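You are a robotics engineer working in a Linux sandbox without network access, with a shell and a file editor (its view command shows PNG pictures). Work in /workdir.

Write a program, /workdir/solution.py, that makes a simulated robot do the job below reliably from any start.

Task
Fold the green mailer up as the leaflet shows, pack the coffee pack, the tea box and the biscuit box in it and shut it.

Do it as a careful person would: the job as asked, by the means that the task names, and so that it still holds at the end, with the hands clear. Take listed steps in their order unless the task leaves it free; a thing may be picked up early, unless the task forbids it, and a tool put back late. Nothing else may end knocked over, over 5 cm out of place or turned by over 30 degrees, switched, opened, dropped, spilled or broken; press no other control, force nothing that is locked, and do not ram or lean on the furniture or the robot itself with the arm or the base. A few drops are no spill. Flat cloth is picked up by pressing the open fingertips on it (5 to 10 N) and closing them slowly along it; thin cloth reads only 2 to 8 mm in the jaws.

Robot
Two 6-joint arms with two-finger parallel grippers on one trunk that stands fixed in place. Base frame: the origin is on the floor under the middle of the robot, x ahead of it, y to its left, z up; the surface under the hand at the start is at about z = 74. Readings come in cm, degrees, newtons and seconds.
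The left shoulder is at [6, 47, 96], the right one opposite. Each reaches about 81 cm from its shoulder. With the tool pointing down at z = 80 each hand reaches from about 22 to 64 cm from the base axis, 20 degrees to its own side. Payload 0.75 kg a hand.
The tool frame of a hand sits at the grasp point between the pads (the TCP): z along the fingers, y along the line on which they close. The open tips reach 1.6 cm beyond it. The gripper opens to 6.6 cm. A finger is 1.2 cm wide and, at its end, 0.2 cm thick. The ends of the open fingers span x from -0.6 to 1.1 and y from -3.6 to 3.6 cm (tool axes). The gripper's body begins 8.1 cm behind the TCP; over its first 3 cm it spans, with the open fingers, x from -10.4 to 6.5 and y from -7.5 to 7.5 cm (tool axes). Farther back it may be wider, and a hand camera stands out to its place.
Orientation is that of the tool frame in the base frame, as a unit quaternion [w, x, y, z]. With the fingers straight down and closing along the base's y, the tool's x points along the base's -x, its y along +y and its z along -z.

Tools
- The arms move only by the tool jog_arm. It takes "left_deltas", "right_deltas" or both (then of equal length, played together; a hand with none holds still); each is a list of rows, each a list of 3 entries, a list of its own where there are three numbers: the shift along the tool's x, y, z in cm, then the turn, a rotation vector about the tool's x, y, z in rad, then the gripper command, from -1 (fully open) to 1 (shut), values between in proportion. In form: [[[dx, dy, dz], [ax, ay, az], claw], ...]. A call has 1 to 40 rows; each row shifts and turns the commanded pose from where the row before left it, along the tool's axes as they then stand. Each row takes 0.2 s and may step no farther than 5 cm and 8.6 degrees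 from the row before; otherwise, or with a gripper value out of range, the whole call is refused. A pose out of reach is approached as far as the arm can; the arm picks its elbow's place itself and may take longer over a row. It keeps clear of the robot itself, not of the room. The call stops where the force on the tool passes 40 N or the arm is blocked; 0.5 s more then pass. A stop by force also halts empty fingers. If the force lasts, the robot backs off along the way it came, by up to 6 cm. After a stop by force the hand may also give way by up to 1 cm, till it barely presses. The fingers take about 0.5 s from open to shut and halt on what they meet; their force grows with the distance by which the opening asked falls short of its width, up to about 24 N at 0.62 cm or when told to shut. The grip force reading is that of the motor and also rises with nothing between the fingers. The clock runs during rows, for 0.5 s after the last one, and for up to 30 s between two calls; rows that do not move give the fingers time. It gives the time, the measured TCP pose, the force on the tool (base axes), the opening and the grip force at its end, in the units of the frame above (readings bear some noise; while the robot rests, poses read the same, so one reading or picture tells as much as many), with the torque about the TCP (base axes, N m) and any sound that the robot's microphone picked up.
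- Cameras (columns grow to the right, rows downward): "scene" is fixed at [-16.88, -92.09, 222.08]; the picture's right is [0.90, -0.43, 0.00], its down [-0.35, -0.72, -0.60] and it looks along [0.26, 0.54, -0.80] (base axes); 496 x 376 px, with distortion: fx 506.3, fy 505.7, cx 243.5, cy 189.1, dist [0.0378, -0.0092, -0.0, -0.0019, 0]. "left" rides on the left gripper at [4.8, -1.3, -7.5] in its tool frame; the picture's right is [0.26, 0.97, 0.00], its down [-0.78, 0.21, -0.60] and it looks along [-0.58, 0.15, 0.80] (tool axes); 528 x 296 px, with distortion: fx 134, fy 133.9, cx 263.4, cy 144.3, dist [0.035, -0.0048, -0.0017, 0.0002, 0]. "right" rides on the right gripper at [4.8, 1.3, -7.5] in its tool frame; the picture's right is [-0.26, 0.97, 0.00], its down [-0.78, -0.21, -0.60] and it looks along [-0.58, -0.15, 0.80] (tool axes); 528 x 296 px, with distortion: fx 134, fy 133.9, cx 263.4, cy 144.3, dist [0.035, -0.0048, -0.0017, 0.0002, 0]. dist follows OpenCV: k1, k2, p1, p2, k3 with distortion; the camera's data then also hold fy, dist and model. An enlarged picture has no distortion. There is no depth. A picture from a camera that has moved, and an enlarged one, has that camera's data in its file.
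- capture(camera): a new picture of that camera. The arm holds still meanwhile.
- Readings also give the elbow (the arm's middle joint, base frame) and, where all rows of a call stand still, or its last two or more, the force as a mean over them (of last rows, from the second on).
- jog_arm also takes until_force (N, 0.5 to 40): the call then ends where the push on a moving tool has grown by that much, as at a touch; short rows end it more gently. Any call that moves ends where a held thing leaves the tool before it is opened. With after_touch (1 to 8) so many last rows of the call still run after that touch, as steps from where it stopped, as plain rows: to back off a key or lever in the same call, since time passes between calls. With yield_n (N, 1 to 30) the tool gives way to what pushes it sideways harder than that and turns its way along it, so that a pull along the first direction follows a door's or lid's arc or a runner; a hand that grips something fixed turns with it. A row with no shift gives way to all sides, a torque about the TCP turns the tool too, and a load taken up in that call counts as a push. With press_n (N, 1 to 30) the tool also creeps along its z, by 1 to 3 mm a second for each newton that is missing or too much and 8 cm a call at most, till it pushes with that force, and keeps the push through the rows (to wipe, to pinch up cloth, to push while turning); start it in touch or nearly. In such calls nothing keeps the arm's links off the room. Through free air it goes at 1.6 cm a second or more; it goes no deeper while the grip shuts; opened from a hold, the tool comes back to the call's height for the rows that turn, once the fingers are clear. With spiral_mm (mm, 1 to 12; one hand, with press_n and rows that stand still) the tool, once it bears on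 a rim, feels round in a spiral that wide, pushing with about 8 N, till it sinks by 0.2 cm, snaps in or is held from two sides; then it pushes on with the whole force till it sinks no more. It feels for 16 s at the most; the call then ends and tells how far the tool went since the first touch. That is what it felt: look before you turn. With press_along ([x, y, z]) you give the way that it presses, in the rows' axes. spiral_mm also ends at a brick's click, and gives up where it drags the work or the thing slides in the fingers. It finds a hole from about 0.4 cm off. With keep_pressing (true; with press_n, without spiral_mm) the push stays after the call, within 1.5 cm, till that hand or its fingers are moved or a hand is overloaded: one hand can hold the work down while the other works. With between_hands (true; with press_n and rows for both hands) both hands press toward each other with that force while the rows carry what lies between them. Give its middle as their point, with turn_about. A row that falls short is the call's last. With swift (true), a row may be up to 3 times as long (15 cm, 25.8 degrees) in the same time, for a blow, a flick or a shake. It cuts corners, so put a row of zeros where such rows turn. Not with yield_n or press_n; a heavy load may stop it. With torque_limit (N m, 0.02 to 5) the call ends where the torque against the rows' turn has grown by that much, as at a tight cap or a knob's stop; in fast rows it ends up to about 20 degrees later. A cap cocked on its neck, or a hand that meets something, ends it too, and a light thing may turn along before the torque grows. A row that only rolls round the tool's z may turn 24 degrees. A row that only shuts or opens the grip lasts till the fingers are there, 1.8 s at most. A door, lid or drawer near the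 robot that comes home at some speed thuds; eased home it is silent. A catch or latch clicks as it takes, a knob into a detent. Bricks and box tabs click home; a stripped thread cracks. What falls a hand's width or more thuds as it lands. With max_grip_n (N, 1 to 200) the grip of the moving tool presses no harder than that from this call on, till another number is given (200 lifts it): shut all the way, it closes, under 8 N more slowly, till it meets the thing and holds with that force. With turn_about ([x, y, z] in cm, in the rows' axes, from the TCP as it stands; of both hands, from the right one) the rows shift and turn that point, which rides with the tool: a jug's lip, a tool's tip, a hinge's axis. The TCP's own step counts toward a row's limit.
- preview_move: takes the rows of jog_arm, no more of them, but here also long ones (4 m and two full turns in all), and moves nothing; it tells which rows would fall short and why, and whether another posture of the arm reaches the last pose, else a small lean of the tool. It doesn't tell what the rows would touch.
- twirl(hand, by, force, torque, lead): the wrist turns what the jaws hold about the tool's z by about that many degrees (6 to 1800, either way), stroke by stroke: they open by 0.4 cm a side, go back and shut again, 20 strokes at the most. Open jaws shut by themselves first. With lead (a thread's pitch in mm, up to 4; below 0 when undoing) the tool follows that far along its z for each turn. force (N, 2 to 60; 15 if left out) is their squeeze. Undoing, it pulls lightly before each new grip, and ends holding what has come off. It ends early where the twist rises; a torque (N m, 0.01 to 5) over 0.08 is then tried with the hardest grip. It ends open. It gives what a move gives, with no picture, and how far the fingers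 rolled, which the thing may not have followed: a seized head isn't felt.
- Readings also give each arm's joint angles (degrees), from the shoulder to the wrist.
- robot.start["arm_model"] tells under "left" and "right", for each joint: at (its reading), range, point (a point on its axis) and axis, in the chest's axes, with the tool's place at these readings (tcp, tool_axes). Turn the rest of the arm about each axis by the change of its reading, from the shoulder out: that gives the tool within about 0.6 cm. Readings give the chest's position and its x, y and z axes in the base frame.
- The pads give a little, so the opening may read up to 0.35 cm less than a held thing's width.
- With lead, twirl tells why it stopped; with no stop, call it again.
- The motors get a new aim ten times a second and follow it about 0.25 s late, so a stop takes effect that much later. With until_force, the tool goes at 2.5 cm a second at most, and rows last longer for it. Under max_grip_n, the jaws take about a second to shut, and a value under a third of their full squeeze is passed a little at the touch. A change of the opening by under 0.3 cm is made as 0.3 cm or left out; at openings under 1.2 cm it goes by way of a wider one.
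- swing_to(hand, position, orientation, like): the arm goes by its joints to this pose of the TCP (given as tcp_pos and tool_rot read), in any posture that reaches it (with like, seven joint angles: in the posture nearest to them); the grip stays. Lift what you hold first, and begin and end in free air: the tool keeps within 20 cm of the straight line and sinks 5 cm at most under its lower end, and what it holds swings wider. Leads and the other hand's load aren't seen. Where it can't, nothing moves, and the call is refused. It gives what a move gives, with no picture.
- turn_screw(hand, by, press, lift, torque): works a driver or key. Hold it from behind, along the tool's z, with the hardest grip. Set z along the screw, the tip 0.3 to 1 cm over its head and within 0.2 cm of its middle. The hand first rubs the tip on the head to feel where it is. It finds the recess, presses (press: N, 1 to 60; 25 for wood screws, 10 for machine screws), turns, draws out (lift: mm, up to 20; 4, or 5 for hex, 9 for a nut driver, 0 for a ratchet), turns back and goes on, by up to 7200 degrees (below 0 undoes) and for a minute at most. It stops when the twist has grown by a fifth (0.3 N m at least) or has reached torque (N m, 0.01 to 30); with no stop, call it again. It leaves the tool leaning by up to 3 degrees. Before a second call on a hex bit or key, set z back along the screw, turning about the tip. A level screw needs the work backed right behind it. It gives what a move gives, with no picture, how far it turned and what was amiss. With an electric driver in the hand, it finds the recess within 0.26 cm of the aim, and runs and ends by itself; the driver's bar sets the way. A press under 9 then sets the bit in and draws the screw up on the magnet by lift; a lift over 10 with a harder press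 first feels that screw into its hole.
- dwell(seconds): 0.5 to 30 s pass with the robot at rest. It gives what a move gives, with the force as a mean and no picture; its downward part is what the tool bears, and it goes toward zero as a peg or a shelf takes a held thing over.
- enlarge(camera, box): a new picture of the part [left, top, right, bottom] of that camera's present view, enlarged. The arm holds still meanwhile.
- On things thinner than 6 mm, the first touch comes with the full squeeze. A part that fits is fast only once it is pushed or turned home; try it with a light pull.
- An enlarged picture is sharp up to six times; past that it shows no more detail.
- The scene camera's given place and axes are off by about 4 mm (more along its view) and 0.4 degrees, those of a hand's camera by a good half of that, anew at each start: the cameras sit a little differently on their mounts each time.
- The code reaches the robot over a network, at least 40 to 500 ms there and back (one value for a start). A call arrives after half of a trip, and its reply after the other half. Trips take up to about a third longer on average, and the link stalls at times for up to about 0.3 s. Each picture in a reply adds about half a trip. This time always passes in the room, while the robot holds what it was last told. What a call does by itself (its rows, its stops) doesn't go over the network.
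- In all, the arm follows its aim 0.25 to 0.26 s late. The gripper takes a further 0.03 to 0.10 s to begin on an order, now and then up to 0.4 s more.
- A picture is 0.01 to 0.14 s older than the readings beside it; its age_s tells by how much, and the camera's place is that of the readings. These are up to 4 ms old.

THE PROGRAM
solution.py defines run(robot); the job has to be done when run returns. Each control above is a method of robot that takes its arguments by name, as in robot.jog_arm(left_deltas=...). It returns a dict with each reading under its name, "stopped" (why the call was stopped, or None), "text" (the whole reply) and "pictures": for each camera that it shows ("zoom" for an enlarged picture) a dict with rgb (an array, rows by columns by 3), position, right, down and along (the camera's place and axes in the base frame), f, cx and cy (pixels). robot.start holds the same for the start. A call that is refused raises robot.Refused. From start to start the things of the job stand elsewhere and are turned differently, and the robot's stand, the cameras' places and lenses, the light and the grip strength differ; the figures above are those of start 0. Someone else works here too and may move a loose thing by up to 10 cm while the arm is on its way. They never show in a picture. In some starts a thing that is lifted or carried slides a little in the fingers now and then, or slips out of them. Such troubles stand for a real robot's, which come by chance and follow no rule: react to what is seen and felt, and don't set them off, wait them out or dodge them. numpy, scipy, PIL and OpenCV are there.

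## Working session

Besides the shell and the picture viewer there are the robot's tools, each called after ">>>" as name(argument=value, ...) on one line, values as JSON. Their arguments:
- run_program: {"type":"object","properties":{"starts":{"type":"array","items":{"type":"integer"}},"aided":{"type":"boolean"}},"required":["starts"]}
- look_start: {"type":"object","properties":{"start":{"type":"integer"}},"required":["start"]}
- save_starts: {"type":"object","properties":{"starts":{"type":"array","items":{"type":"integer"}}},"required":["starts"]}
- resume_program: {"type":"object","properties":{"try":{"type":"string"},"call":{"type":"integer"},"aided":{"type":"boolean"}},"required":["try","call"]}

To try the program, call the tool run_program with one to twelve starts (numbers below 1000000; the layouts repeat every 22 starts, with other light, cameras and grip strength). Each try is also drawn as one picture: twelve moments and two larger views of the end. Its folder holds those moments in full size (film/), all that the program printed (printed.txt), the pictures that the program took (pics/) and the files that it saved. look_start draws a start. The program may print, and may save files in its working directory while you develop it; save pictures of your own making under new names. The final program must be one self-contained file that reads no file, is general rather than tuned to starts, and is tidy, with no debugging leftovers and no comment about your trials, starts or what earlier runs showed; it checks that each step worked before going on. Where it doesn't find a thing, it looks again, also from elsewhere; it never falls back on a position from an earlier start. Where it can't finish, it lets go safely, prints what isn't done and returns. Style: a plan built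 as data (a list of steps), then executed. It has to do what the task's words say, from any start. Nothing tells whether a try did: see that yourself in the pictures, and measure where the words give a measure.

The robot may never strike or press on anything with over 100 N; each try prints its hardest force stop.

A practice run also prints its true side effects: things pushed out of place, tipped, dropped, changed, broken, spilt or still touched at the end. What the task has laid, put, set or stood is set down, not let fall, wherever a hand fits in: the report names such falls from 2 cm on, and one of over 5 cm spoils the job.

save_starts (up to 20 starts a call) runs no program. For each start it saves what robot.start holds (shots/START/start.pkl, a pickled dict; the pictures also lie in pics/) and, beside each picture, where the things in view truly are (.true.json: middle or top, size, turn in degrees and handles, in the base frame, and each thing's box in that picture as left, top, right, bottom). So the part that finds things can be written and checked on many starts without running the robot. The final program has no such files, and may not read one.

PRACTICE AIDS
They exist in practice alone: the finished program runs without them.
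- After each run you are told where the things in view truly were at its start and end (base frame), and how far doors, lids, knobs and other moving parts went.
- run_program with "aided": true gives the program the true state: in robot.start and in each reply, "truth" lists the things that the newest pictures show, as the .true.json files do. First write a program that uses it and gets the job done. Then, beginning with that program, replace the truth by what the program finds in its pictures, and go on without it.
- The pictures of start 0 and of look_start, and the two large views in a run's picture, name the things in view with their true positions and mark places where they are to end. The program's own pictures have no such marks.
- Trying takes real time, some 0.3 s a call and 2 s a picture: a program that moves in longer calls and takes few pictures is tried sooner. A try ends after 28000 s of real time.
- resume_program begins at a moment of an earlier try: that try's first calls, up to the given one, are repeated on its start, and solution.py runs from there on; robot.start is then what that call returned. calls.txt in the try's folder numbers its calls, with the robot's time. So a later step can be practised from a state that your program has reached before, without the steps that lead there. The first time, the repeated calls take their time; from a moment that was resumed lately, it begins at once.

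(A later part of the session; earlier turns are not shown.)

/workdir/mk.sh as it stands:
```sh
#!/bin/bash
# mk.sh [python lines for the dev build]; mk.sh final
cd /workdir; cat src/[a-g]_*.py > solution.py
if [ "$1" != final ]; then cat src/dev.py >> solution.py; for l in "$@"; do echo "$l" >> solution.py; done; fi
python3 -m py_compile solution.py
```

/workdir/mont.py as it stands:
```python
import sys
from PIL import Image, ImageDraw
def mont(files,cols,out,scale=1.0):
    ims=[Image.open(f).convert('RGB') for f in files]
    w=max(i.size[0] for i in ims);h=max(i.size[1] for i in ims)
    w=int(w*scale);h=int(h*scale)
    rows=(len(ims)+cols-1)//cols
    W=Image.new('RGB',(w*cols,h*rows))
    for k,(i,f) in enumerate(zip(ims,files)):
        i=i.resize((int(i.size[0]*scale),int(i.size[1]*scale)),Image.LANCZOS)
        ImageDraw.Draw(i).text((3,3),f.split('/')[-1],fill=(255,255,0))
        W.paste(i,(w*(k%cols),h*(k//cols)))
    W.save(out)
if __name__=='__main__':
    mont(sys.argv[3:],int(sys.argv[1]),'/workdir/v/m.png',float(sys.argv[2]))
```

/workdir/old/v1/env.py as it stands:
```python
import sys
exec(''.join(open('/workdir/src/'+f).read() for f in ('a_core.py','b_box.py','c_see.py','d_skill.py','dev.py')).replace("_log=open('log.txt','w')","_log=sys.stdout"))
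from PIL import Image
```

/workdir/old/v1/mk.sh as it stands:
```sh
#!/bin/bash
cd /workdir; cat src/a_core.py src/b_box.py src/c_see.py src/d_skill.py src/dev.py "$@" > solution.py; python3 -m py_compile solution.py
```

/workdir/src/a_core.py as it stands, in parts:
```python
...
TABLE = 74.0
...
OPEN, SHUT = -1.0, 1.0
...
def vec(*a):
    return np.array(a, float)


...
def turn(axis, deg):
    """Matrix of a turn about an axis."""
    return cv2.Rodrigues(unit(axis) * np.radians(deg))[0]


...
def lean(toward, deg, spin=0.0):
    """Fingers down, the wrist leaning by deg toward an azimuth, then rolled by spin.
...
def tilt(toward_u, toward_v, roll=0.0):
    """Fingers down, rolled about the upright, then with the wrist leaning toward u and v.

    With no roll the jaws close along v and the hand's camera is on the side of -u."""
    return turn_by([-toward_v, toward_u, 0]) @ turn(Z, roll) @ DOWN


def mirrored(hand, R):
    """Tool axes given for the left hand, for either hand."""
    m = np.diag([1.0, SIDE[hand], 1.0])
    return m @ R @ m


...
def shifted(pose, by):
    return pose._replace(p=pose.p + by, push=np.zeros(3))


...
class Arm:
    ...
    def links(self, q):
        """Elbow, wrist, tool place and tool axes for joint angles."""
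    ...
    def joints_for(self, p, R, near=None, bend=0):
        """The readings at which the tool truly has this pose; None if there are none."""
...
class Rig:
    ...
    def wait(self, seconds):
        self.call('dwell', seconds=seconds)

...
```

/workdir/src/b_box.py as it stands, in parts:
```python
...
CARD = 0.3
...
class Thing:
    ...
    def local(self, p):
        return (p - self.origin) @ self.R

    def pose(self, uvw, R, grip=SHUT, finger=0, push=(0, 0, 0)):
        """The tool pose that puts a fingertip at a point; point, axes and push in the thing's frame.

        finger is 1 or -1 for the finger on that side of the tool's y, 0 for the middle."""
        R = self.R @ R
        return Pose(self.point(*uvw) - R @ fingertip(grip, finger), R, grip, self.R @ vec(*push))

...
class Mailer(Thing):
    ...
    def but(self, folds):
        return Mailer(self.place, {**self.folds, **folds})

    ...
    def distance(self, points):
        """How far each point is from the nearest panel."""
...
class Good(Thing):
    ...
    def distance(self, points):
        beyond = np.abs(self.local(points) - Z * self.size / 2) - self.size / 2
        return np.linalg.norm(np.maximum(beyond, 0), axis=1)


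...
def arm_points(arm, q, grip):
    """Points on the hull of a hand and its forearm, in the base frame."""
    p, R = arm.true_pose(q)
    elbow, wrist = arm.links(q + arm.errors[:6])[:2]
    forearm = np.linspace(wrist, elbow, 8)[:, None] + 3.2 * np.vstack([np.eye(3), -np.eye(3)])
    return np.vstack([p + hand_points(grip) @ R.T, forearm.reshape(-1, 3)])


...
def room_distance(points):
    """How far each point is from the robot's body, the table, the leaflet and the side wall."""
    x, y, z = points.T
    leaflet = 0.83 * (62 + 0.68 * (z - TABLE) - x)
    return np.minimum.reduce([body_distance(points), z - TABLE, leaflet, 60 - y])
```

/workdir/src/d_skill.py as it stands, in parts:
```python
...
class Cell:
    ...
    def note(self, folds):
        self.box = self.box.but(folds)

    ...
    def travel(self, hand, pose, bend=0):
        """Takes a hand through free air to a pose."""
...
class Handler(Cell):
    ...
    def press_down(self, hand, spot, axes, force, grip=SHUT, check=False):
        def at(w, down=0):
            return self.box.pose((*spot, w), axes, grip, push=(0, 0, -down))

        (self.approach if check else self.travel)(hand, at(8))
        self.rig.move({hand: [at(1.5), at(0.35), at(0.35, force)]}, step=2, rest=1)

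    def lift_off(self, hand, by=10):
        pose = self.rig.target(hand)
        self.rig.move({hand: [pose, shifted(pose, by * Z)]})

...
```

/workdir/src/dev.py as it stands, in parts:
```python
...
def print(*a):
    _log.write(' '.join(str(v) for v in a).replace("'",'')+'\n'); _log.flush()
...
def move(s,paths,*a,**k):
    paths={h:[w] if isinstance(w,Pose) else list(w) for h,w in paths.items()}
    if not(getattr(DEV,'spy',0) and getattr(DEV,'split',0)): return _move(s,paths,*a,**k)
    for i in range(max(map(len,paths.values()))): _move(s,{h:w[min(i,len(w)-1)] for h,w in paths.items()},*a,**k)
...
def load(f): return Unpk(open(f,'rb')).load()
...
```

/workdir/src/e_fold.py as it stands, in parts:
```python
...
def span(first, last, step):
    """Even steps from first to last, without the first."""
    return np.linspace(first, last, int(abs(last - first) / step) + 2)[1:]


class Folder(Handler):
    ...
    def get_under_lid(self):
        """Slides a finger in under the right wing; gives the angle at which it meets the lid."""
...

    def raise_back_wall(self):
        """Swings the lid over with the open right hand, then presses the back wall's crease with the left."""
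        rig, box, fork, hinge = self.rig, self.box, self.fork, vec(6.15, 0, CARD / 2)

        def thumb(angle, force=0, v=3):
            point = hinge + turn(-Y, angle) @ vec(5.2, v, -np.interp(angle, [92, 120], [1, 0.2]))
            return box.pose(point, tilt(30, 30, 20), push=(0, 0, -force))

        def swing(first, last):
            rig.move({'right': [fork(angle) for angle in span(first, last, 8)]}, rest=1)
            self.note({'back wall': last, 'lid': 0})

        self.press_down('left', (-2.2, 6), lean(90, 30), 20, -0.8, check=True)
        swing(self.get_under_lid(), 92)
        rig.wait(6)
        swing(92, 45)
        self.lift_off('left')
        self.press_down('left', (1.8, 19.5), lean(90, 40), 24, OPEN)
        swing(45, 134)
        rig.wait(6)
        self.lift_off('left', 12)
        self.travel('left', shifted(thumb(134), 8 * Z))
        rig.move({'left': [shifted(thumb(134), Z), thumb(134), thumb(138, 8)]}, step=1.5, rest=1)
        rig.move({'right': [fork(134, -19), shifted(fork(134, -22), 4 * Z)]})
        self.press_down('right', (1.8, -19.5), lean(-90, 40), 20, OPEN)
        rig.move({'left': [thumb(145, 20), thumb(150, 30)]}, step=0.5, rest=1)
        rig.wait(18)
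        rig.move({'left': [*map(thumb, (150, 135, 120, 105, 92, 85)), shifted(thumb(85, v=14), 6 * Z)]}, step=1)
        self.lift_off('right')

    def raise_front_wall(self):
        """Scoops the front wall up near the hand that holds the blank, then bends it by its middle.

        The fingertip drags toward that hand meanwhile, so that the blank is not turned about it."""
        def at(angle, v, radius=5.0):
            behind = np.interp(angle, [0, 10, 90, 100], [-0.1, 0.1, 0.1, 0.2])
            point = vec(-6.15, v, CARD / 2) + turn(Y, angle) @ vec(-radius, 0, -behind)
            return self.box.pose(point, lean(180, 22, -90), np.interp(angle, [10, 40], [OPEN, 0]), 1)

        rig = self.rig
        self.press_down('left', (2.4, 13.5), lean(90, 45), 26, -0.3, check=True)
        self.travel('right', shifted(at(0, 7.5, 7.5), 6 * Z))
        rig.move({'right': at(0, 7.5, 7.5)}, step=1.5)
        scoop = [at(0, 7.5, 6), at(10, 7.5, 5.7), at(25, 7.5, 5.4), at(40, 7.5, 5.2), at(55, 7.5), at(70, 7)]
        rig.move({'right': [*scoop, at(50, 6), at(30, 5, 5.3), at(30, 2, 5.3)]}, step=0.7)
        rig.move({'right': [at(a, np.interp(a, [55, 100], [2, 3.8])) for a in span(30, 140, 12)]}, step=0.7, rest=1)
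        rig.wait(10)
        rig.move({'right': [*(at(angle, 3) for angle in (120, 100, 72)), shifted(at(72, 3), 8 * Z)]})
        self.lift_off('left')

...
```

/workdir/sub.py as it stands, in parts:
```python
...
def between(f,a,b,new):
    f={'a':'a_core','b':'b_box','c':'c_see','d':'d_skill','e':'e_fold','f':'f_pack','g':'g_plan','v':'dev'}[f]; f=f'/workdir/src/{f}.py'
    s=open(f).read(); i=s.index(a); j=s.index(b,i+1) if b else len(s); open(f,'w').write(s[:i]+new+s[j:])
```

```bash
cd /workdir; for s in 111 133; do echo == $s; grep -E 'cal ' runs/096_start$s/log.txt | cut -c1-250; awk '/raise the back wall/{p=1} p' runs/096_start$s/log.txt | cut -c1-170 | awk 'NR<=110' | grep -v '^    #.*| *M' ; done | head -190
```

```text
== 111
   cal [ 36.  -2. -25.] [ 34.71  -2.09 -21.1 ] off [ 0.01  0.11 -0.1 ] [0.97 0.99 0.99 0.99] [array([-0.6 ,  0.13, -0.12,  1.5 ,  0.58, -0.92]), array([-0.25,  0.46,  0.12,  1.16, -0.68, -2.47])]
[141] raise the back wall  t=309
    #142 jog l [-2.1  5.9  8.1] d[ 0.1 -0.   0.1] F[-3.  6.  2.] g5.91 | FW=14 RW=18 M [-0.   0.  -0.2] 
    #157 jog r [19.4 -8.3  2.9] d[ 0.1 -0.1 -0.3] F[-7. -4.  3.] g6.59 | RW=25 M [ 0.1 -0.2 -0.2] 
    #159 jog r [19.  -8.3  4.2] d[-0.2 -0.1 -0.7] F[ 7.  3. -8.] g6.59 | BW=5 M [ 0.1 -0.2 -0.2] 
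    #161 jog r [18.6 -8.2  5.9] d[-0.2 -0.  -0.7] F[ 8.  4. -8.] g6.59 | BW=12 LID=5 RW=28 M [ 0.1 -0.1 -0.2] 
    #163 jog r [17.6 -8.4  7.4] d[-0.1 -0.1 -0.8] F[ 9.  2. -8.] g6.59 | BW=17 LID=7 M [ 0.1 -0.1 -0.2] 
    #165 jog r [16.3 -8.5  9. ] d[-0.1 -0.2 -0.7] F[ 9.  3. -7.] g6.59 | BW=25 M [ 0.1 -0.1 -0.2] 
    #167 jog r [14.8 -8.6 10.2] d[-0.1 -0.2 -0.8] F[ 7.  3. -6.] g6.59 | BW=33 M [-0.  -0.1 -0.2] 
    #169 jog r [13.2 -8.8 11.4] d[ 0.  -0.2 -0.6] F[ 9.  3. -6.] g6.59 | BW=41 M [-0.  -0.1 -0.2] 
    #171 jog r [11.5 -9.  12.3] d[ 0.1 -0.2 -0.6] F[ 8.  3. -6.] g6.59 | BW=48 M [-0.  -0.1 -0.2] 
    #173 jog r [ 9.8 -9.2 12.9] d[ 0.2 -0.2 -0.5] F[ 8.  1. -6.] g6.59 | BW=56 M [-0.  -0.1 -0.2] 
    #175 jog r [ 7.8 -9.4 13.3] d[ 0.1 -0.2 -0.5] F[ 9.  2. -5.] g6.59 | BW=64 RW=24 M [-0.  -0.1 -0.2] 
    #177 jog r [ 5.9 -9.7 13.4] d[ 0.1 -0.2 -0.4] F[ 7.  1. -4.] g6.59 | BW=72 M [-0.  -0.1 -0.2] 
    #179 jog r [  4.1 -10.   13.3] d[ 0.1 -0.2 -0.3] F[ 8.  2. -5.] g6.59 | BW=80 M [-0.  -0.1 -0.2] 
    #181 jog r [  2.4 -10.2  13.1] d[ 0.2 -0.2 -0.2] F[ 8.  2. -5.] g6.59 | BW=88 M [-0.  -0.1 -0.2] 
    #185 jog r [ 4.3 -9.8 13.6] d[ 0.2 -0.  -0. ] F[-6. -3.  2.] g6.59 | BW=81 RW=21 M [-0.  -0.1 -0.2] 
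    #187 jog r [ 6.1 -9.5 13.8] d[ 0.1  0.  -0. ] F[-5. -2.  2.] g6.59 | BW=74 LID=4 M [-0.  -0.1 -0.2] 
    #189 jog r [ 7.9 -9.2 13.7] d[ 0.1 -0.  -0. ] F[-6. -2.  2.] g6.59 | BW=67 M [-0.  -0.1 -0.2] 
    #191 jog r [ 9.8 -8.9 13.3] d[ 0.   0.  -0.1] F[-5. -2.  1.] g6.59 | BW=59 M [-0.  -0.1 -0.2] 
    #193 jog r [11.6 -8.6 12.7] d[ 0.   0.1 -0. ] F[-7. -3.  1.] g6.59 | BW=53 LID=2 M [-0.1 -0.1 -0.2] 
    #195 jog r [13.4 -8.5 11.9] d[-0.  0. -0.] F[-7. -3.  2.] g6.59 | BW=46 M [-0.1 -0.1 -0.2] 
    #209 jog r [11.8 -8.8 12.5] d[ 0.1 -0.1 -0.2] F[ 8.  3. -5.] g6.59 | BW=51 M [-0.  -0.2 -0.2] 1
    #211 jog r [10.  -9.  13.1] d[ 0.  -0.1 -0.2] F[ 8.  2. -5.] g6.59 | BW=59 M [-0.  -0.2 -0.2] 
    #213 jog r [ 8.2 -9.3 13.5] d[ 0.  -0.1 -0.2] F[ 8.  3. -3.] g6.59 | BW=66 M [-0.  -0.2 -0.2] 
    #215 jog r [ 6.4 -9.5 13.6] d[ 0.1 -0.1 -0.2] F[ 7.  3. -4.] g6.59 | BW=73 M [-0.  -0.2 -0.2] 1
    #219 jog r [  2.8 -10.1  13.2] d[ 0.1 -0.1 -0.2] F[ 8.  1. -4.] g6.59 | LID=4 M [-0.  -0.2 -0.2] 
    #239 jog l [ 2.5  2.9 12.1] d[-0.2 -0.1  0. ] F[-8.  7.  1.] g0.0 | BW=112 M [ -2.9   0.6 -12.2] 
   STOP 241 stopped in row 6 (left hand): the force on the tool passed its limit at 48 N (th
    #241 jog l [ 3.7  2.6 11.3] d[ 0.9 -0.3  6.2] F[ 0. -0.  2.] g0.0 | BW=97 LW=3 LID=-0 M [ -4.4   1.5 -19.2] 
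raise the back wall: an arm was stopped: stopped in row 6 (left hand): the force on the tool passed its limit at 48 N (the readings are from after the stop); the commande
   look #259 [25.9  1.  -4. ]  err [ 0.   -0.13  0.15] [0.99, 0.99, 0.99, 0.99, 0.99]  BW=77/(97)
calls 259 pics 110 real 315 cpu 70
== 133
   cal [ 36.  -2. -20.] [ 34.72  -2.09 -21.12] off [ 0.02  0.11 -0.12] [0.97 0.98 0.99 0.99] [array([-0.61,  0.12, -0.25,  1.52,  0.62, -0.75]), array([-0.28,  0.35,  0.18,  1.16, -0.65, -2.74])]
[147] raise the back wall  t=347
    #148 jog l [-2.3  6.1  8. ] d[-0.1  0.1 -0. ] F[-3.  5.  3.] g5.99 | RW=13 FW=14 M [-0.1  0.  -0.1] 
    #163 jog r [19.5 -8.3  3. ] d[ 0.1 -0.1 -0.1] F[-7. -4.  3.] g6.59 | RW=23 M [ 0.  -0.2 -0.1] 
    #165 jog r [19.1 -8.3  4.3] d[-0.1 -0.1 -0.6] F[ 9.  4. -7.] g6.59 | BW=5 RW=26 M [ 0.  -0.2 -0.1] 
    #167 jog r [18.8 -8.4  5.9] d[-0.  -0.2 -0.7] F[ 9.  4. -8.] g6.59 | BW=11 LID=5 M [ 0.  -0.2 -0.1] 
    #169 jog r [17.7 -8.5  7.4] d[ 0.  -0.3 -0.9] F[ 9.  3. -7.] g6.59 | BW=17 LID=7 M [ 0.  -0.1 -0.1] 
    #171 jog r [16.3 -8.6  8.8] d[-0.1 -0.3 -0.8] F[11.  4. -7.] g6.59 | BW=25 M [ 0.  -0.1 -0.1] 
    #173 jog r [14.9 -8.7 10.1] d[ 0.  -0.2 -0.9] F[ 9.  2. -7.] g6.59 | BW=32 M [ 0.  -0.1 -0.1] 
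    #175 jog r [13.3 -8.8 11.3] d[ 0.1 -0.3 -0.7] F[ 8.  2. -7.] g6.59 | BW=41 RW=24 M [ 0.  -0.1 -0.1] 
    #177 jog r [11.5 -9.  12.2] d[ 0.1 -0.2 -0.6] F[ 9.  3. -6.] g6.59 | BW=49 RW=22 M [ 0.  -0.1 -0.1] 
    #179 jog r [ 9.7 -9.3 12.8] d[ 0.1 -0.3 -0.6] F[ 9.  4. -4.] g6.59 | BW=56 M [ 0.  -0.1 -0.1] 
    #181 jog r [ 7.8 -9.5 13.2] d[ 0.1 -0.3 -0.5] F[ 8.  2. -3.] g6.59 | BW=64 RW=20 M [ 0.  -0.1 -0.1] 
    #183 jog r [ 6.1 -9.8 13.4] d[ 0.2 -0.3 -0.4] F[ 8.  3. -4.] g6.59 | BW=72 RW=17 M [ 0.  -0.1 -0.1] 
    #185 jog r [  4.2 -10.1  13.3] d[ 0.2 -0.3 -0.3] F[ 8.  2. -4.] g6.59 | BW=80 M [ 0.  -0.1 -0.1] 
    #187 jog r [  2.5 -10.3  13.1] d[ 0.3 -0.3 -0.2] F[ 8.  2. -4.] g6.59 | BW=88 M [-0.1 -0.1 -0.1] 
    #191 jog r [ 4.2 -9.9 13.5] d[ 0.2 -0.2 -0.1] F[-5. -3.  1.] g6.59 | BW=81 M [-0.1 -0.1 -0.1] 
    #193 jog r [ 6.1 -9.6 13.8] d[ 0.2 -0.1 -0. ] F[-4. -1.  2.] g6.59 | BW=74 RW=15 LID=4 M [-0.1 -0.1 -0.1] 
    #195 jog r [ 8.1 -9.3 13.7] d[ 0.2 -0.   0. ] F[-5. -3.  2.] g6.59 | BW=67 M [-0.1 -0.1 -0.1] 
    #197 jog r [10.  -9.  13.3] d[ 0.3 -0.  -0.1] F[-6. -3.  1.] g6.59 | BW=60 M [-0.1 -0.1 -0.1] 
    #199 jog r [11.8 -8.7 12.7] d[ 0.1  0.  -0.1] F[-8. -2.  1.] g6.59 | BW=53 LID=2 M [-0.1 -0.1 -0.1] 
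    #201 jog r [13.5 -8.6 11.8] d[ 0.1 -0.  -0.1] F[-6. -3.  2.] g6.59 | BW=47 M [-0.1 -0.1 -0.1] 
    #215 jog r [11.6 -8.8 12.3] d[-0.1 -0.  -0.4] F[ 8.  4. -4.] g6.59 | BW=53 M [-0.1 -0.3 -0.1] 
    #217 jog r [10. -9. 13.] d[ 0.  -0.  -0.4] F[ 7.  2. -4.] g6.59 | BW=60 M [-0.1 -0.3 -0.1] 1
    #219 jog r [ 8.1 -9.3 13.3] d[-0.  -0.1 -0.4] F[ 7.  3. -3.] g6.59 | BW=67 M [-0.1 -0.3 -0.1] 1
    #221 jog r [ 6.4 -9.5 13.5] d[ 0.1 -0.1 -0.3] F[ 7.  4. -4.] g6.59 | BW=73 M [-0.1 -0.3 -0.1] 1
    #225 jog r [  2.9 -10.   13.2] d[ 0.1 -0.1 -0.1] F[ 8.  3. -3.] g6.59 | LID=4 M [-0.1 -0.2 -0.1] 1
    #245 jog l [ 2.5  3.1 12.2] d[-0.2  0.1  0.1] F[-4.  4.  2.] g0.0 | BW=135 M [-0.2 -0.2 -1.1] 
    #251 jog l [2.3 3.1 3.8] d[-0.1  0.1 -0. ] F[ 3. -2.  7.] g0.0 | RBE=-4 BW=138 LBE=-4 M [-0.2 -0.2 -1.1] 
    #253 jog r [ -6.6 -18.8   9.3] d[-0.1  0.2 -0.3] F[ 4.  3. -6.] g6.59 | LBE=-6 M [-0.2 -0.2 -1.1] 
    #257 jog r [  1.8 -19.5   7.7] d[-0.1  0.  -0.3] F[-5. -3.  2.] g6.59 | RBE=-8 BW=140 M [-0.2 -0.2 -1.1] 
    #259 jog r [  1.8 -19.5   1.3] d[-0.   0.  -0.2] F[-3. -2.  3.] g6.59 | LBE=-9 M [-0.2 -0.2 -1.1] 
    #261 jog r [  1.8 -19.4   0.6] d[0.  0.1 0.3] F[ -9. -10.  20.] g6.59 | LID=2 M [-0.2 -0.2 -1.1] 
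    #263 jog r [  1.9 -19.4   0.6] d[0.1 0.1 0.3] F[ 0. -2. 30.] g6.59 | RBE=-10 M [-0.2 -0.2 -1.1] 
    #265 jog l [2.  3.3 3.1] d[ 0.   0.3 -0.2] F[ 8. -5. 18.] g0.0 | RBE=-17 BW=145 LBE=-17 M [-0.2 -0.2 -1.1] 
    #267 jog l [1.9 3.2 2.9] d[ 0.2  0.3 -0. ] F[ 7. -4. 25.] g0.0 | RBE=-28 BW=148 LBE=-28 M [-0.2 -0.2 -1.1] 
    #269 dwe | RBE=-75 BW=161 LID=-8 LBE=-75 M [-0.3 -0.2 -1.1] 
    #271 jog l [1.7 3.  3.1] d[-0.1  0.   0.2] F[ 1.  1. -3.] g0.0 | RBE=-43 BW=147 LID=0 LBE=-43 M [-0.3 -0.2 -1.1] 
    #273 jog l [2.8 3.  4.1] d[0.1 0.  0.2] F[-1.  0. -4.] g0.0 | BW=132 M [-0.3 -0.2 -1.1] 
    #275 jog l [3.7 2.9 5. ] d[ 0.  -0.1  0.2] F[-8.  7.  2.] g0.0 | BW=119 M [-0.3 -0.2 -1.1] 
    #277 jog l [5.4 3.1 5.5] d[-0.   0.1  0.2] F[-9.  7.  2.] g0.0 | BW=103 M [-0.3 -0.2 -1.1] 
    #279 jog l [6.9 3.1 5.5] d[-0.1  0.1  0.1] F[-9.  7.  2.] g0.0 | BW=100 M [-0.3 -0.2 -1.1] 
   look #297 [31.4 -2.2 -0.4]  err [-0.01  0.   -0.25] [0.99, 0.98, 0.99, 0.98, 0.97]  BW=99 LBE=-40/-43 RBE=-40/-43
calls 297 pics 127 real 402 cpu 69
```

```bash
cd /workdir && awk '/raise the back wall/{p=1} p' runs/096_start111/log.txt | cut -c1-170 | grep -E '#(19[7-9]|20[0-9]|22[0-9]|23[0-9]|24[01]) '; echo; awk '/raise the back wall/{p=1} p' runs/096_start133/log.txt | cut -c1-170 | grep -E '#(23[0-9]|24[0-9]|25[01]) '; ls runs/096_start111/pics | grep png | tail -40 | tr '\n' ' '
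```

```text
    #197 jog l [-2.2  5.6  0.8] d[-0.  -0.4  0.4] F[-1.  1. -3.] g5.91 |  M [-0.  -0.1 -0.2] 
    #199 jog l [-2.5  6.  10.2] d[-0.3 -0.  -0.2] F[-0. -0. -6.] g5.91 |  M [-0.  -0.1 -0.2] 
    #201 jog l [ 1.8 19.5  8. ] d[-0. -0.  0.] F[ 4. -3. -4.] g6.59 |  M [-0.  -0.1 -0.2] 
    #203 jog l [ 1.9 19.5  1.5] d[ 0.1 -0.   0. ] F[-5.  4.  3.] g6.59 |  M [-0.  -0.1 -0.2] 
    #205 jog l [ 2.  19.5  0.7] d[ 0.1 -0.   0.3] F[-6.  6. 13.] g6.59 |  M [-0.  -0.2 -0.2] 
    #207 jog l [ 2.  19.4  0.7] d[ 0.2 -0.1  0.3] F[ 5. -6. 23.] g6.59 |  M [-0.  -0.2 -0.2] 
    #209 jog r [11.8 -8.8 12.5] d[ 0.1 -0.1 -0.2] F[ 8.  3. -5.] g6.59 | BW=51 M [-0.  -0.2 -0.2] 1
    #221 jog r [  1.1 -10.1  13. ] d[ 0.1 -0.1 -0.2] F[ 8.  2. -4.] g6.59 |  M [-0.  -0.2 -0.2] 
    #223 jog r [ -0.5 -10.1  12.7] d[ 0.1 -0.1 -0.2] F[ 8.  3. -5.] g6.59 |  M [-0.  -0.2 -0.2] 
    #225 jog r [ -2.1 -10.1  12.3] d[ 0.1 -0.1 -0. ] F[ 7.  1. -4.] g6.59 |  M [-0.  -0.2 -0.2] 1
    #227 jog r [ -3.4 -10.1  11.7] d[ 0.3 -0.   0.1] F[ 6.  2. -2.] g6.59 |  M [-0.  -0.2 -0.2] 1
    #229 jog r [ -5.  -10.1  10.5] d[ 0.2 -0.1 -0.2] F[ 2. -0.  4.] g6.59 |  M [-0.1 -0.2 -0.2] 
    #231 jog r [ -6.3 -10.    9.6] d[ 0.2 -0.  -0. ] F[3. 0. 4.] g6.59 |  M [-0.1 -0.2 -0.2] 
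    #233 dwe |  M [-0.1 -0.2 -0.2] 
    #235 jog l [ 2.2 19.4  0.8] d[ 0.4 -0.1  0.5] F[-2.  1. -2.] g6.59 |  M [-1.3  0.  -5.2] 
    #237 jog l [ 1.9 19.4 12.4] d[ 0.1 -0.   0. ] F[ 0. -0. -4.] g6.59 |  M [-1.4  0.  -6.2] 
    #239 jog l [ 2.5  2.9 12.1] d[-0.2 -0.1  0. ] F[-8.  7.  1.] g0.0 | BW=112 M [ -2.9   0.6 -12.2] 
    #241 jog l [ 3.7  2.6 11.3] d[ 0.9 -0.3  6.2] F[ 0. -0.  2.] g0.0 | BW=97 LW=3 LID=-0 M [ -4.4   1.5 -19.2] 

    #231 jog r [ -1.9 -10.   12.1] d[ 0.3 -0.  -0.2] F[ 7.  3. -4.] g6.59 |  M [-0.1 -0.2 -0.1] 
    #233 jog r [ -3.7 -10.   11.4] d[ 0.1  0.  -0.2] F[ 6.  2. -4.] g6.59 |  M [-0.1 -0.2 -0.1] 
    #235 jog r [-5.1 -9.9 10.6] d[ 0.1  0.1 -0.1] F[3. 0. 3.] g6.59 |  M [-0.1 -0.2 -0.1] 
    #237 jog r [-6.4 -9.9  9.5] d[ 0.1  0.1 -0.1] F[ 3. -1.  4.] g6.59 |  M [-0.1 -0.2 -0.1] 
    #239 dwe |  M [-0.1 -0.2 -0.1] 
    #241 jog l [ 2.2 19.6  0.8] d[0.4 0.1 0.4] F[-0.  0. -3.] g6.59 |  M [-0.1 -0.2 -0.1] 
    #243 jog l [ 1.7 19.7 12.6] d[-0.1  0.3  0.2] F[-2. -1. -5.] g6.59 |  M [-0.2 -0.2 -1.1] 
    #245 jog l [ 2.5  3.1 12.2] d[-0.2  0.1  0.1] F[-4.  4.  2.] g0.0 | BW=135 M [-0.2 -0.2 -1.1] 
    #247 jog l [2.5 3.1 5.2] d[-0.2  0.1  0.1] F[ 1. -0.  2.] g0.0 |  M [-0.2 -0.2 -1.1] 
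    #249 jog l [2.4 3.1 4.1] d[-0.3  0.1  0. ] F[-2.  2.  4.] g0.0 |  M [-0.2 -0.2 -1.1] 
    #251 jog l [2.3 3.1 3.8] d[-0.1  0.1 -0. ] F[ 3. -2.  7.] g0.0 | RBE=-4 BW=138 LBE=-4 M [-0.2 -0.2 -1.1] 
208_scene.png 210_scene.png 212_scene.png 214_scene.png 216_scene.png 218_scene.png 220_scene.png 222_scene.png 224_scene.png 226_scene.png 228_scene.png 230_scene.png 232_scene.png 234_scene.png 236_scene.png 238_scene.png 240_scene.png 242_scene.png 244_scene.png 246_scene.png 248_scene.png 250_scene.png 252_scene.png 254_scene.png 256_scene.png 258_scene.png 260_scene.png 262_scene.png 264_scene.png 266_scene.png 268_scene.png 270_scene.png 272_scene.png 274_scene.png 276_scene.png 279_left.png 281_left.png 284_right.png 286_right.png 287_zoom.png 
```

```bash
cd /workdir && P=runs/095_start119/pics && python3 mont.py 3 0.8 $P/560_zoom.png $P/563_right.png $P/567_right.png $P/585_zoom.png $P/606_right.png $P/620_zoom.png $P/623_right.png $P/627_right.png $P/638_zoom.png
```

```text
(no output)
```

View /workdir/v/m.png

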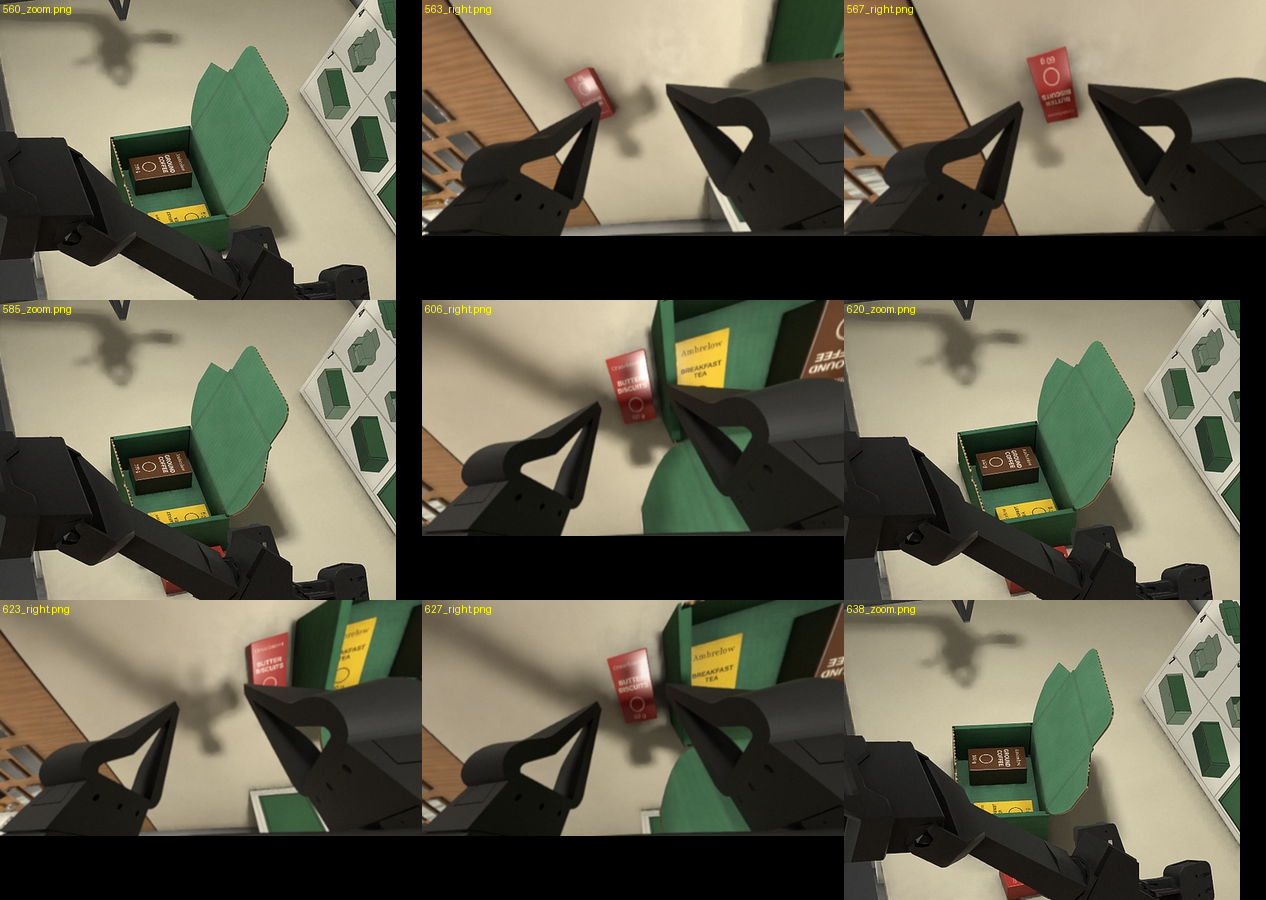

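```bash
cd /workdir && cat sub.py; grep -h 'route #' runs/08[0-3]*/log.txt runs/094*/log.txt | awk '{print $6}' | sort -n | uniq -c | head; cat dry.py | head -60; cat rs.sh
```

```text
def sub(f,a,b,n=1):
    f={'a':'a_core','b':'b_box','c':'c_see','d':'d_skill','e':'e_fold','f':'f_pack','g':'g_plan','v':'dev'}[f]; f=f'/workdir/src/{f}.py'
    s=open(f).read(); assert a in s,(f,a); open(f,'w').write(s.replace(a,b) if n==0 else s.replace(a,b,n))
def between(f,a,b,new):
    f={'a':'a_core','b':'b_box','c':'c_see','d':'d_skill','e':'e_fold','f':'f_pack','g':'g_plan','v':'dev'}[f]; f=f'/workdir/src/{f}.py'
    s=open(f).read(); i=s.index(a); j=s.index(b,i+1) if b else len(s); open(f,'w').write(s[:i]+new+s[j:])
      3 1.4
exec(open('/workdir/env.py').read())
dump=lambda *a:None
class Fake:
    Refused=KeyError
    def __init__(s,n):
        s.start=pickle.load(open(f'/workdir/shots/{n}/start.pkl','rb')); s.start.pop('truth',None); s.T={}
        for f in glob.glob(f'/workdir/shots/{n}/pics/*.true.json'):
            for t in json.load(open(f))['things']: s.T[t['name']]=t
def fcall(s,name,**a):
    DEV.n+=1; s.now=dict(s.now)
    if name=='swing_to': s.goal[a['hand']]=np.delete(a['like'],2)
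    for h in HANDS:
        s.now[h+'_joint angles']=np.insert(s.goal[h],2,0); s.now[h+'_grip_width']=max(jaw_gap(s.grip[h]),5)
    s.now['stopped']=None; s.now['text']=''; s.clicks+=1; return s.now
Rig.call=fcall
_row=Rig.row
def row(s,hand,goal,grip,push):
    q0=s.goal[hand]; r=_row(s,hand,goal,grip,push); a=s.arms[hand]
    W=STAT.setdefault(CUR[0],dict(clamp=0,jump=0,q5=99,lim=99,room=99,other=99))
    W['clamp']+=np.linalg.norm(r[0])>4.9 or np.linalg.norm(r[1])>np.radians(8.45); W['jump']=max(W['jump'],np.abs(goal-q0).max())
    W['q5']=min(W['q5'],abs(goal[4]) if not getattr(s,'free',0) else 99); W['lim']=min(W['lim'],np.minimum(goal-a.LOW,a.HIGH-goal).min())
    p=arm_points(a,goal,grip); W['room']=min(W['room'],room_distance(p[p[:,2]>TABLE+3]).min())
    qa=a.joints_for(*s.aim[hand],goal); W['body']=min(W.get('body',99),body_distance(arm_points(a,goal if qa is None else qa,grip)).min())
    o=OTHER[hand]
    if not getattr(s,'two',0): W['other']=min(W['other'],cdist(p,arm_points(s.arms[o],s.goal[o],s.grip[o])).min())
    return r
Rig.row=row
_play=Rig.play
def play(s,tracks,**k):
    s.two=len(tracks)>1
    if s.two:
        W=STAT.setdefault(CUR[0],dict(clamp=0,jump=0,q5=99,lim=99,room=99,other=99))
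        for a,b in zip(tracks['left'],tracks['right']): W['other']=min(W['other'],cdist(arm_points(s.arms['left'],*a[:2]),arm_points(s.arms['right'],*b[:2])).min())
    _play(s,tracks,**k)
Rig.play=play
_steer=Rig.steer
def steer(s,*a,**k):
    s.free=1; _steer(s,*a,**k); s.free=0
Rig.steer=steer
def survey(s):
    T=s.rig.robot.T; P=lambda n:vec(*T[n]['centre'][:2],T[n]['yaw']+90)
    for h in HANDS: s.rig.swing(h,s.rig.solve(h,lookout(h)))
    s.box=s.seen=Mailer(P('green mailer')); s.goods={n:Good(n,P(n)) for n in SIZES}
def look(s,perhaps=None):
    for h in HANDS:
        if h!=s.holder: [s.travel(h,s.vantage(h,*st)) for st in VANTAGES[0]]
    s.seen=s.box
Job.survey=survey; Cell.look=look; Cell.approach=Cell.travel
Cell.picture=lambda s,h:None; Cell.recognise=lambda *a:None
def inspect(s,hand,name,over):
    s.travel(hand,over)
    if CUR[0].startswith('push the'):
        g=s.goods[name]; u,v,_=s.box.local(g.origin); s.goods[name]=g.at(np.r_[s.box.point(u,np.sign(v)*(8.6-g.size[1]/2),0)[:2],g.place[2]])
    return 1
Cell.inspect=inspect
CUR=['']
def perform(job,step):
    CUR[0]=step.name; n=DEV.n
    try: _perform(job,step)
    except Exception: print(step.name,traceback.format_exc()[-700:]); raise SystemExit
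#!/bin/bash
# rs.sh "run call python" "run call python" ...
cd /workdir; L="DEV.resume=[]"
for a in "$@"; do read r n rest <<< "$a"; L="$L; DEV.resume.append(('/workdir/runs/$r/state_$(printf %03d $n).pkl',\"\"\"$rest \"\"\"))"; done
./mk.sh "$L"
```

```bash
cd /workdir && cp -r src old/src_095 && cat > e.py <<'E'
exec(open('/workdir/env.py').read())
job=load('runs/096_start111/state_141.pkl')[0]
hinge=vec(6.15,0,CARD/2); arm=job.rig.arms['right']
for bw in (65,77,90):
  box=job.box.but({'back wall':bw,'right wing':20})
  def thumb(angle,v=3,du=0,dw=0):
    point=hinge+turn(-Y,angle)@vec(5.2,v,-np.interp(angle,[92,120],[1,0.2]))+vec(du,0,dw)
    return box.pose(point,mirrored('right',tilt(30,30,20)))
  print('bw',bw)
  for a in [(85,-14,9,3),(85,-10,9,0),(85,-4,7,0),(85,-2,4,0),(85,0,2,0),(85,2),(100,3),(120,3),(150,3),(85,-14,0,6)]:
    p=thumb(*a); q=arm.joints_for(p.p,p.R)
    if q is None: print(a,None); continue
    pts=arm_points(arm,q,SHUT); d=box.distance(pts[1:]); i=d.argmin()+1
    print(a,q.round(),'far',np.linalg.norm(arm.links(q)[1]-arm.shoulder).round(1),'box',d.min().round(1),box.local(pts[i]).round(1),'room',room_distance(pts[pts[:,2]>TABLE+6]).min().round(1))
E
python3 e.py
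```

```text
bw 65
(85, -14, 9, 3) [21. 56. 52. 37. 92. 37.] far 56.8 box 6.0 [ 17.  -15.   19.4] room 4.3
(85, -10, 9, 0) [25. 64. 43. 38. 91. 41.] far 58.3 box 3.5 [ 17.  -11.   16.4] room 2.6
(85, -4, 7, 0) [31. 68. 35. 40. 90. 48.] far 59.3 box 0.1 [12.9 -9.3 15. ] room 4.2
(85, -2, 4, 0) [34. 62. 46. 41. 84. 47.] far 57.8 box 0.1 [13.  -8.9 15.2] room 6.2
(85, 0, 2, 0) [37. 61. 49. 42. 81. 48.] far 57.3 box 0.0 [ 9.5 -2.2  7.4] room 6.2
(85, 2) [40. 60. 51. 43. 79. 49.] far 57.0 box 0.1 [13.1  2.  14.8] room 6.2
(100, 3) [42. 58. 54. 43. 77. 49.] far 56.4 box 0.0 [ 9.3 -2.1  6.9] room 6.0
(120, 3) [43. 55. 62. 45. 72. 47.] far 54.7 box 0.0 [13.2 -8.1 15.3] room 6.1
(150, 3) [45. 54. 68. 46. 68. 44.] far 53.4 box 0.0 [12.  -2.2 12.7] room 6.2
(85, -14, 0, 6) [25. 37. 84. 39. 80. 32.] far 48.7 box 0.6 [ 10.5 -14.4  12.6] room 10.9
bw 77
(85, -14, 9, 3) [21. 56. 52. 37. 92. 37.] far 56.8 box 8.5 [ 17.  -15.   19.4] room 4.3
(85, -10, 9, 0) [25. 64. 43. 38. 91. 41.] far 58.3 box 7.0 [ 14.9 -15.3  15. ] room 2.6
(85, -4, 7, 0) [31. 68. 35. 40. 90. 48.] far 59.3 box 3.3 [12.9 -9.3 15. ] room 4.2
(85, -2, 4, 0) [34. 62. 46. 41. 84. 47.] far 57.8 box 0.4 [ 9.9 -7.3 15. ] room 6.2
(85, 0, 2, 0) [37. 61. 49. 42. 81. 48.] far 57.3 box 0.0 [10.1 -4.3 17.4] room 6.2
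(85, 2) [40. 60. 51. 43. 79. 49.] far 57.0 box 0.0 [ 8.9 -6.7 12. ] room 6.2
(100, 3) [42. 58. 54. 43. 77. 49.] far 56.4 box 0.0 [10.  -5.8 16.9] room 6.0
(120, 3) [43. 55. 62. 45. 72. 47.] far 54.7 box 0.2 [11.4 -6.7 22.2] room 6.1
(150, 3) [45. 54. 68. 46. 68. 44.] far 53.4 box 0.0 [10.8 -4.2 20.3] room 6.2
(85, -14, 0, 6) [25. 37. 84. 39. 80. 32.] far 48.7 box 0.6 [  7.6 -14.1  11.2] room 10.9
bw 90
(85, -14, 9, 3) [21. 56. 52. 37. 92. 37.] far 56.8 box 10.7 [ 16.6 -14.1   8.2] room 4.3
(85, -10, 9, 0) [25. 64. 43. 38. 91. 41.] far 58.3 box 10.3 [ 14.9 -15.3  15. ] room 2.6
(85, -4, 7, 0) [31. 68. 35. 40. 90. 48.] far 59.3 box 6.8 [12.9 -9.3 15. ] room 4.2
(85, -2, 4, 0) [34. 62. 46. 41. 84. 47.] far 57.8 box 3.8 [ 9.9 -7.3 15. ] room 6.2
(85, 0, 2, 0) [37. 61. 49. 42. 81. 48.] far 57.3 box 1.8 [ 7.9 -5.3 15. ] room 6.2
(85, 2) [40. 60. 51. 43. 79. 49.] far 57.0 box 0.2 [ 5.9 -3.3 15. ] room 6.2
(100, 3) [42. 58. 54. 43. 77. 49.] far 56.4 box 0.1 [ 6.2 -7.8 11.4] room 6.0
(120, 3) [43. 55. 62. 45. 72. 47.] far 54.7 box 0.0 [ 6.2  3.1 10.1] room 6.1
(150, 3) [45. 54. 68. 46. 68. 44.] far 53.4 box 0.0 [ 6.2 -2.4 12.7] room 6.2
(85, -14, 0, 6) [25. 37. 84. 39. 80. 32.] far 48.7 box 3.0 [  7.6 -14.1  11.2] room 10.9
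```

```bash
cd /workdir && python3 - <<'E'
from sub import *
between('e','    def raise_back_wall(self):','    def raise_front_wall(self):','''    def raise_back_wall(self):
        """Swings the lid over with the open right hand, then presses the back wall's crease with its fingertips.

        The left hand holds the blank down whenever the crease is strained."""
        rig, box, fork, hinge = self.rig, self.box, self.fork, vec(6.15, 0, CARD / 2)

        def thumb(angle, force=0, off=(0, 0, 0)):
            point = hinge + turn(-Y, angle) @ vec(5.2, 0, -np.interp(angle, [92, 120], [1, 0.2])) + off
            return box.pose(point, tilt(30, -30, -20), push=(0, 0, -force))

        def swing(first, last, back):
            rig.move({'right': [fork(angle) for angle in span(first, last, 8)]}, rest=1)
            rig.wait(6)
            rig.move({'right': [fork(angle) for angle in span(last, back, 8)]}, rest=1)
            self.note({'back wall': back, 'lid': 0})

        self.press_down('left', (-2.2, 6), lean(90, 30), 20, -0.8, check=True)
        swing(self.get_under_lid(), 92, 45)
        self.lift_off('left')
        self.press_down('left', (1.8, 19.5), lean(90, 40), 24, OPEN)
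        swing(45, 134, 70)
        rig.move({'right': [fork(70, -19), shifted(fork(70, -22), 2 * Z)]})
        self.travel('right', thumb(85, off=(8, -14, 3)))
        rig.move({'right': [thumb(85, off=(5, -6, 0)), *map(thumb, (90, 105, 120, 134)), thumb(138, 8)]}, step=1)
        rig.move({'right': [thumb(145, 20), thumb(150, 30)]}, step=0.5, rest=1)
        rig.wait(18)
        rig.move({'right': [*map(thumb, (150, 135, 120, 105, 92, 85)), thumb(85, off=(2, -11, 6))]}, step=1)
        self.lift_off('left')

''')
E
./mk.sh "DEV.stop='raise the front'" "DEV.watch=['raise the back']" "DEV.split=1" "TRIES=2" && python3 dry.py 5 2>&1 | grep -iE 'back wall|push the blank|error|Trace' | cut -c1-200
```

```text
raise the back wall              25 clamp 0.0 jump 11.7 q5 20.4 lim 9.6 room 2.1 other 10.3 body 1.7
push the blank outward           9 clamp 0.0 jump 10.0 q5 35.1 lim 28.5 room 2.5 other 27.4 body 2.2
```

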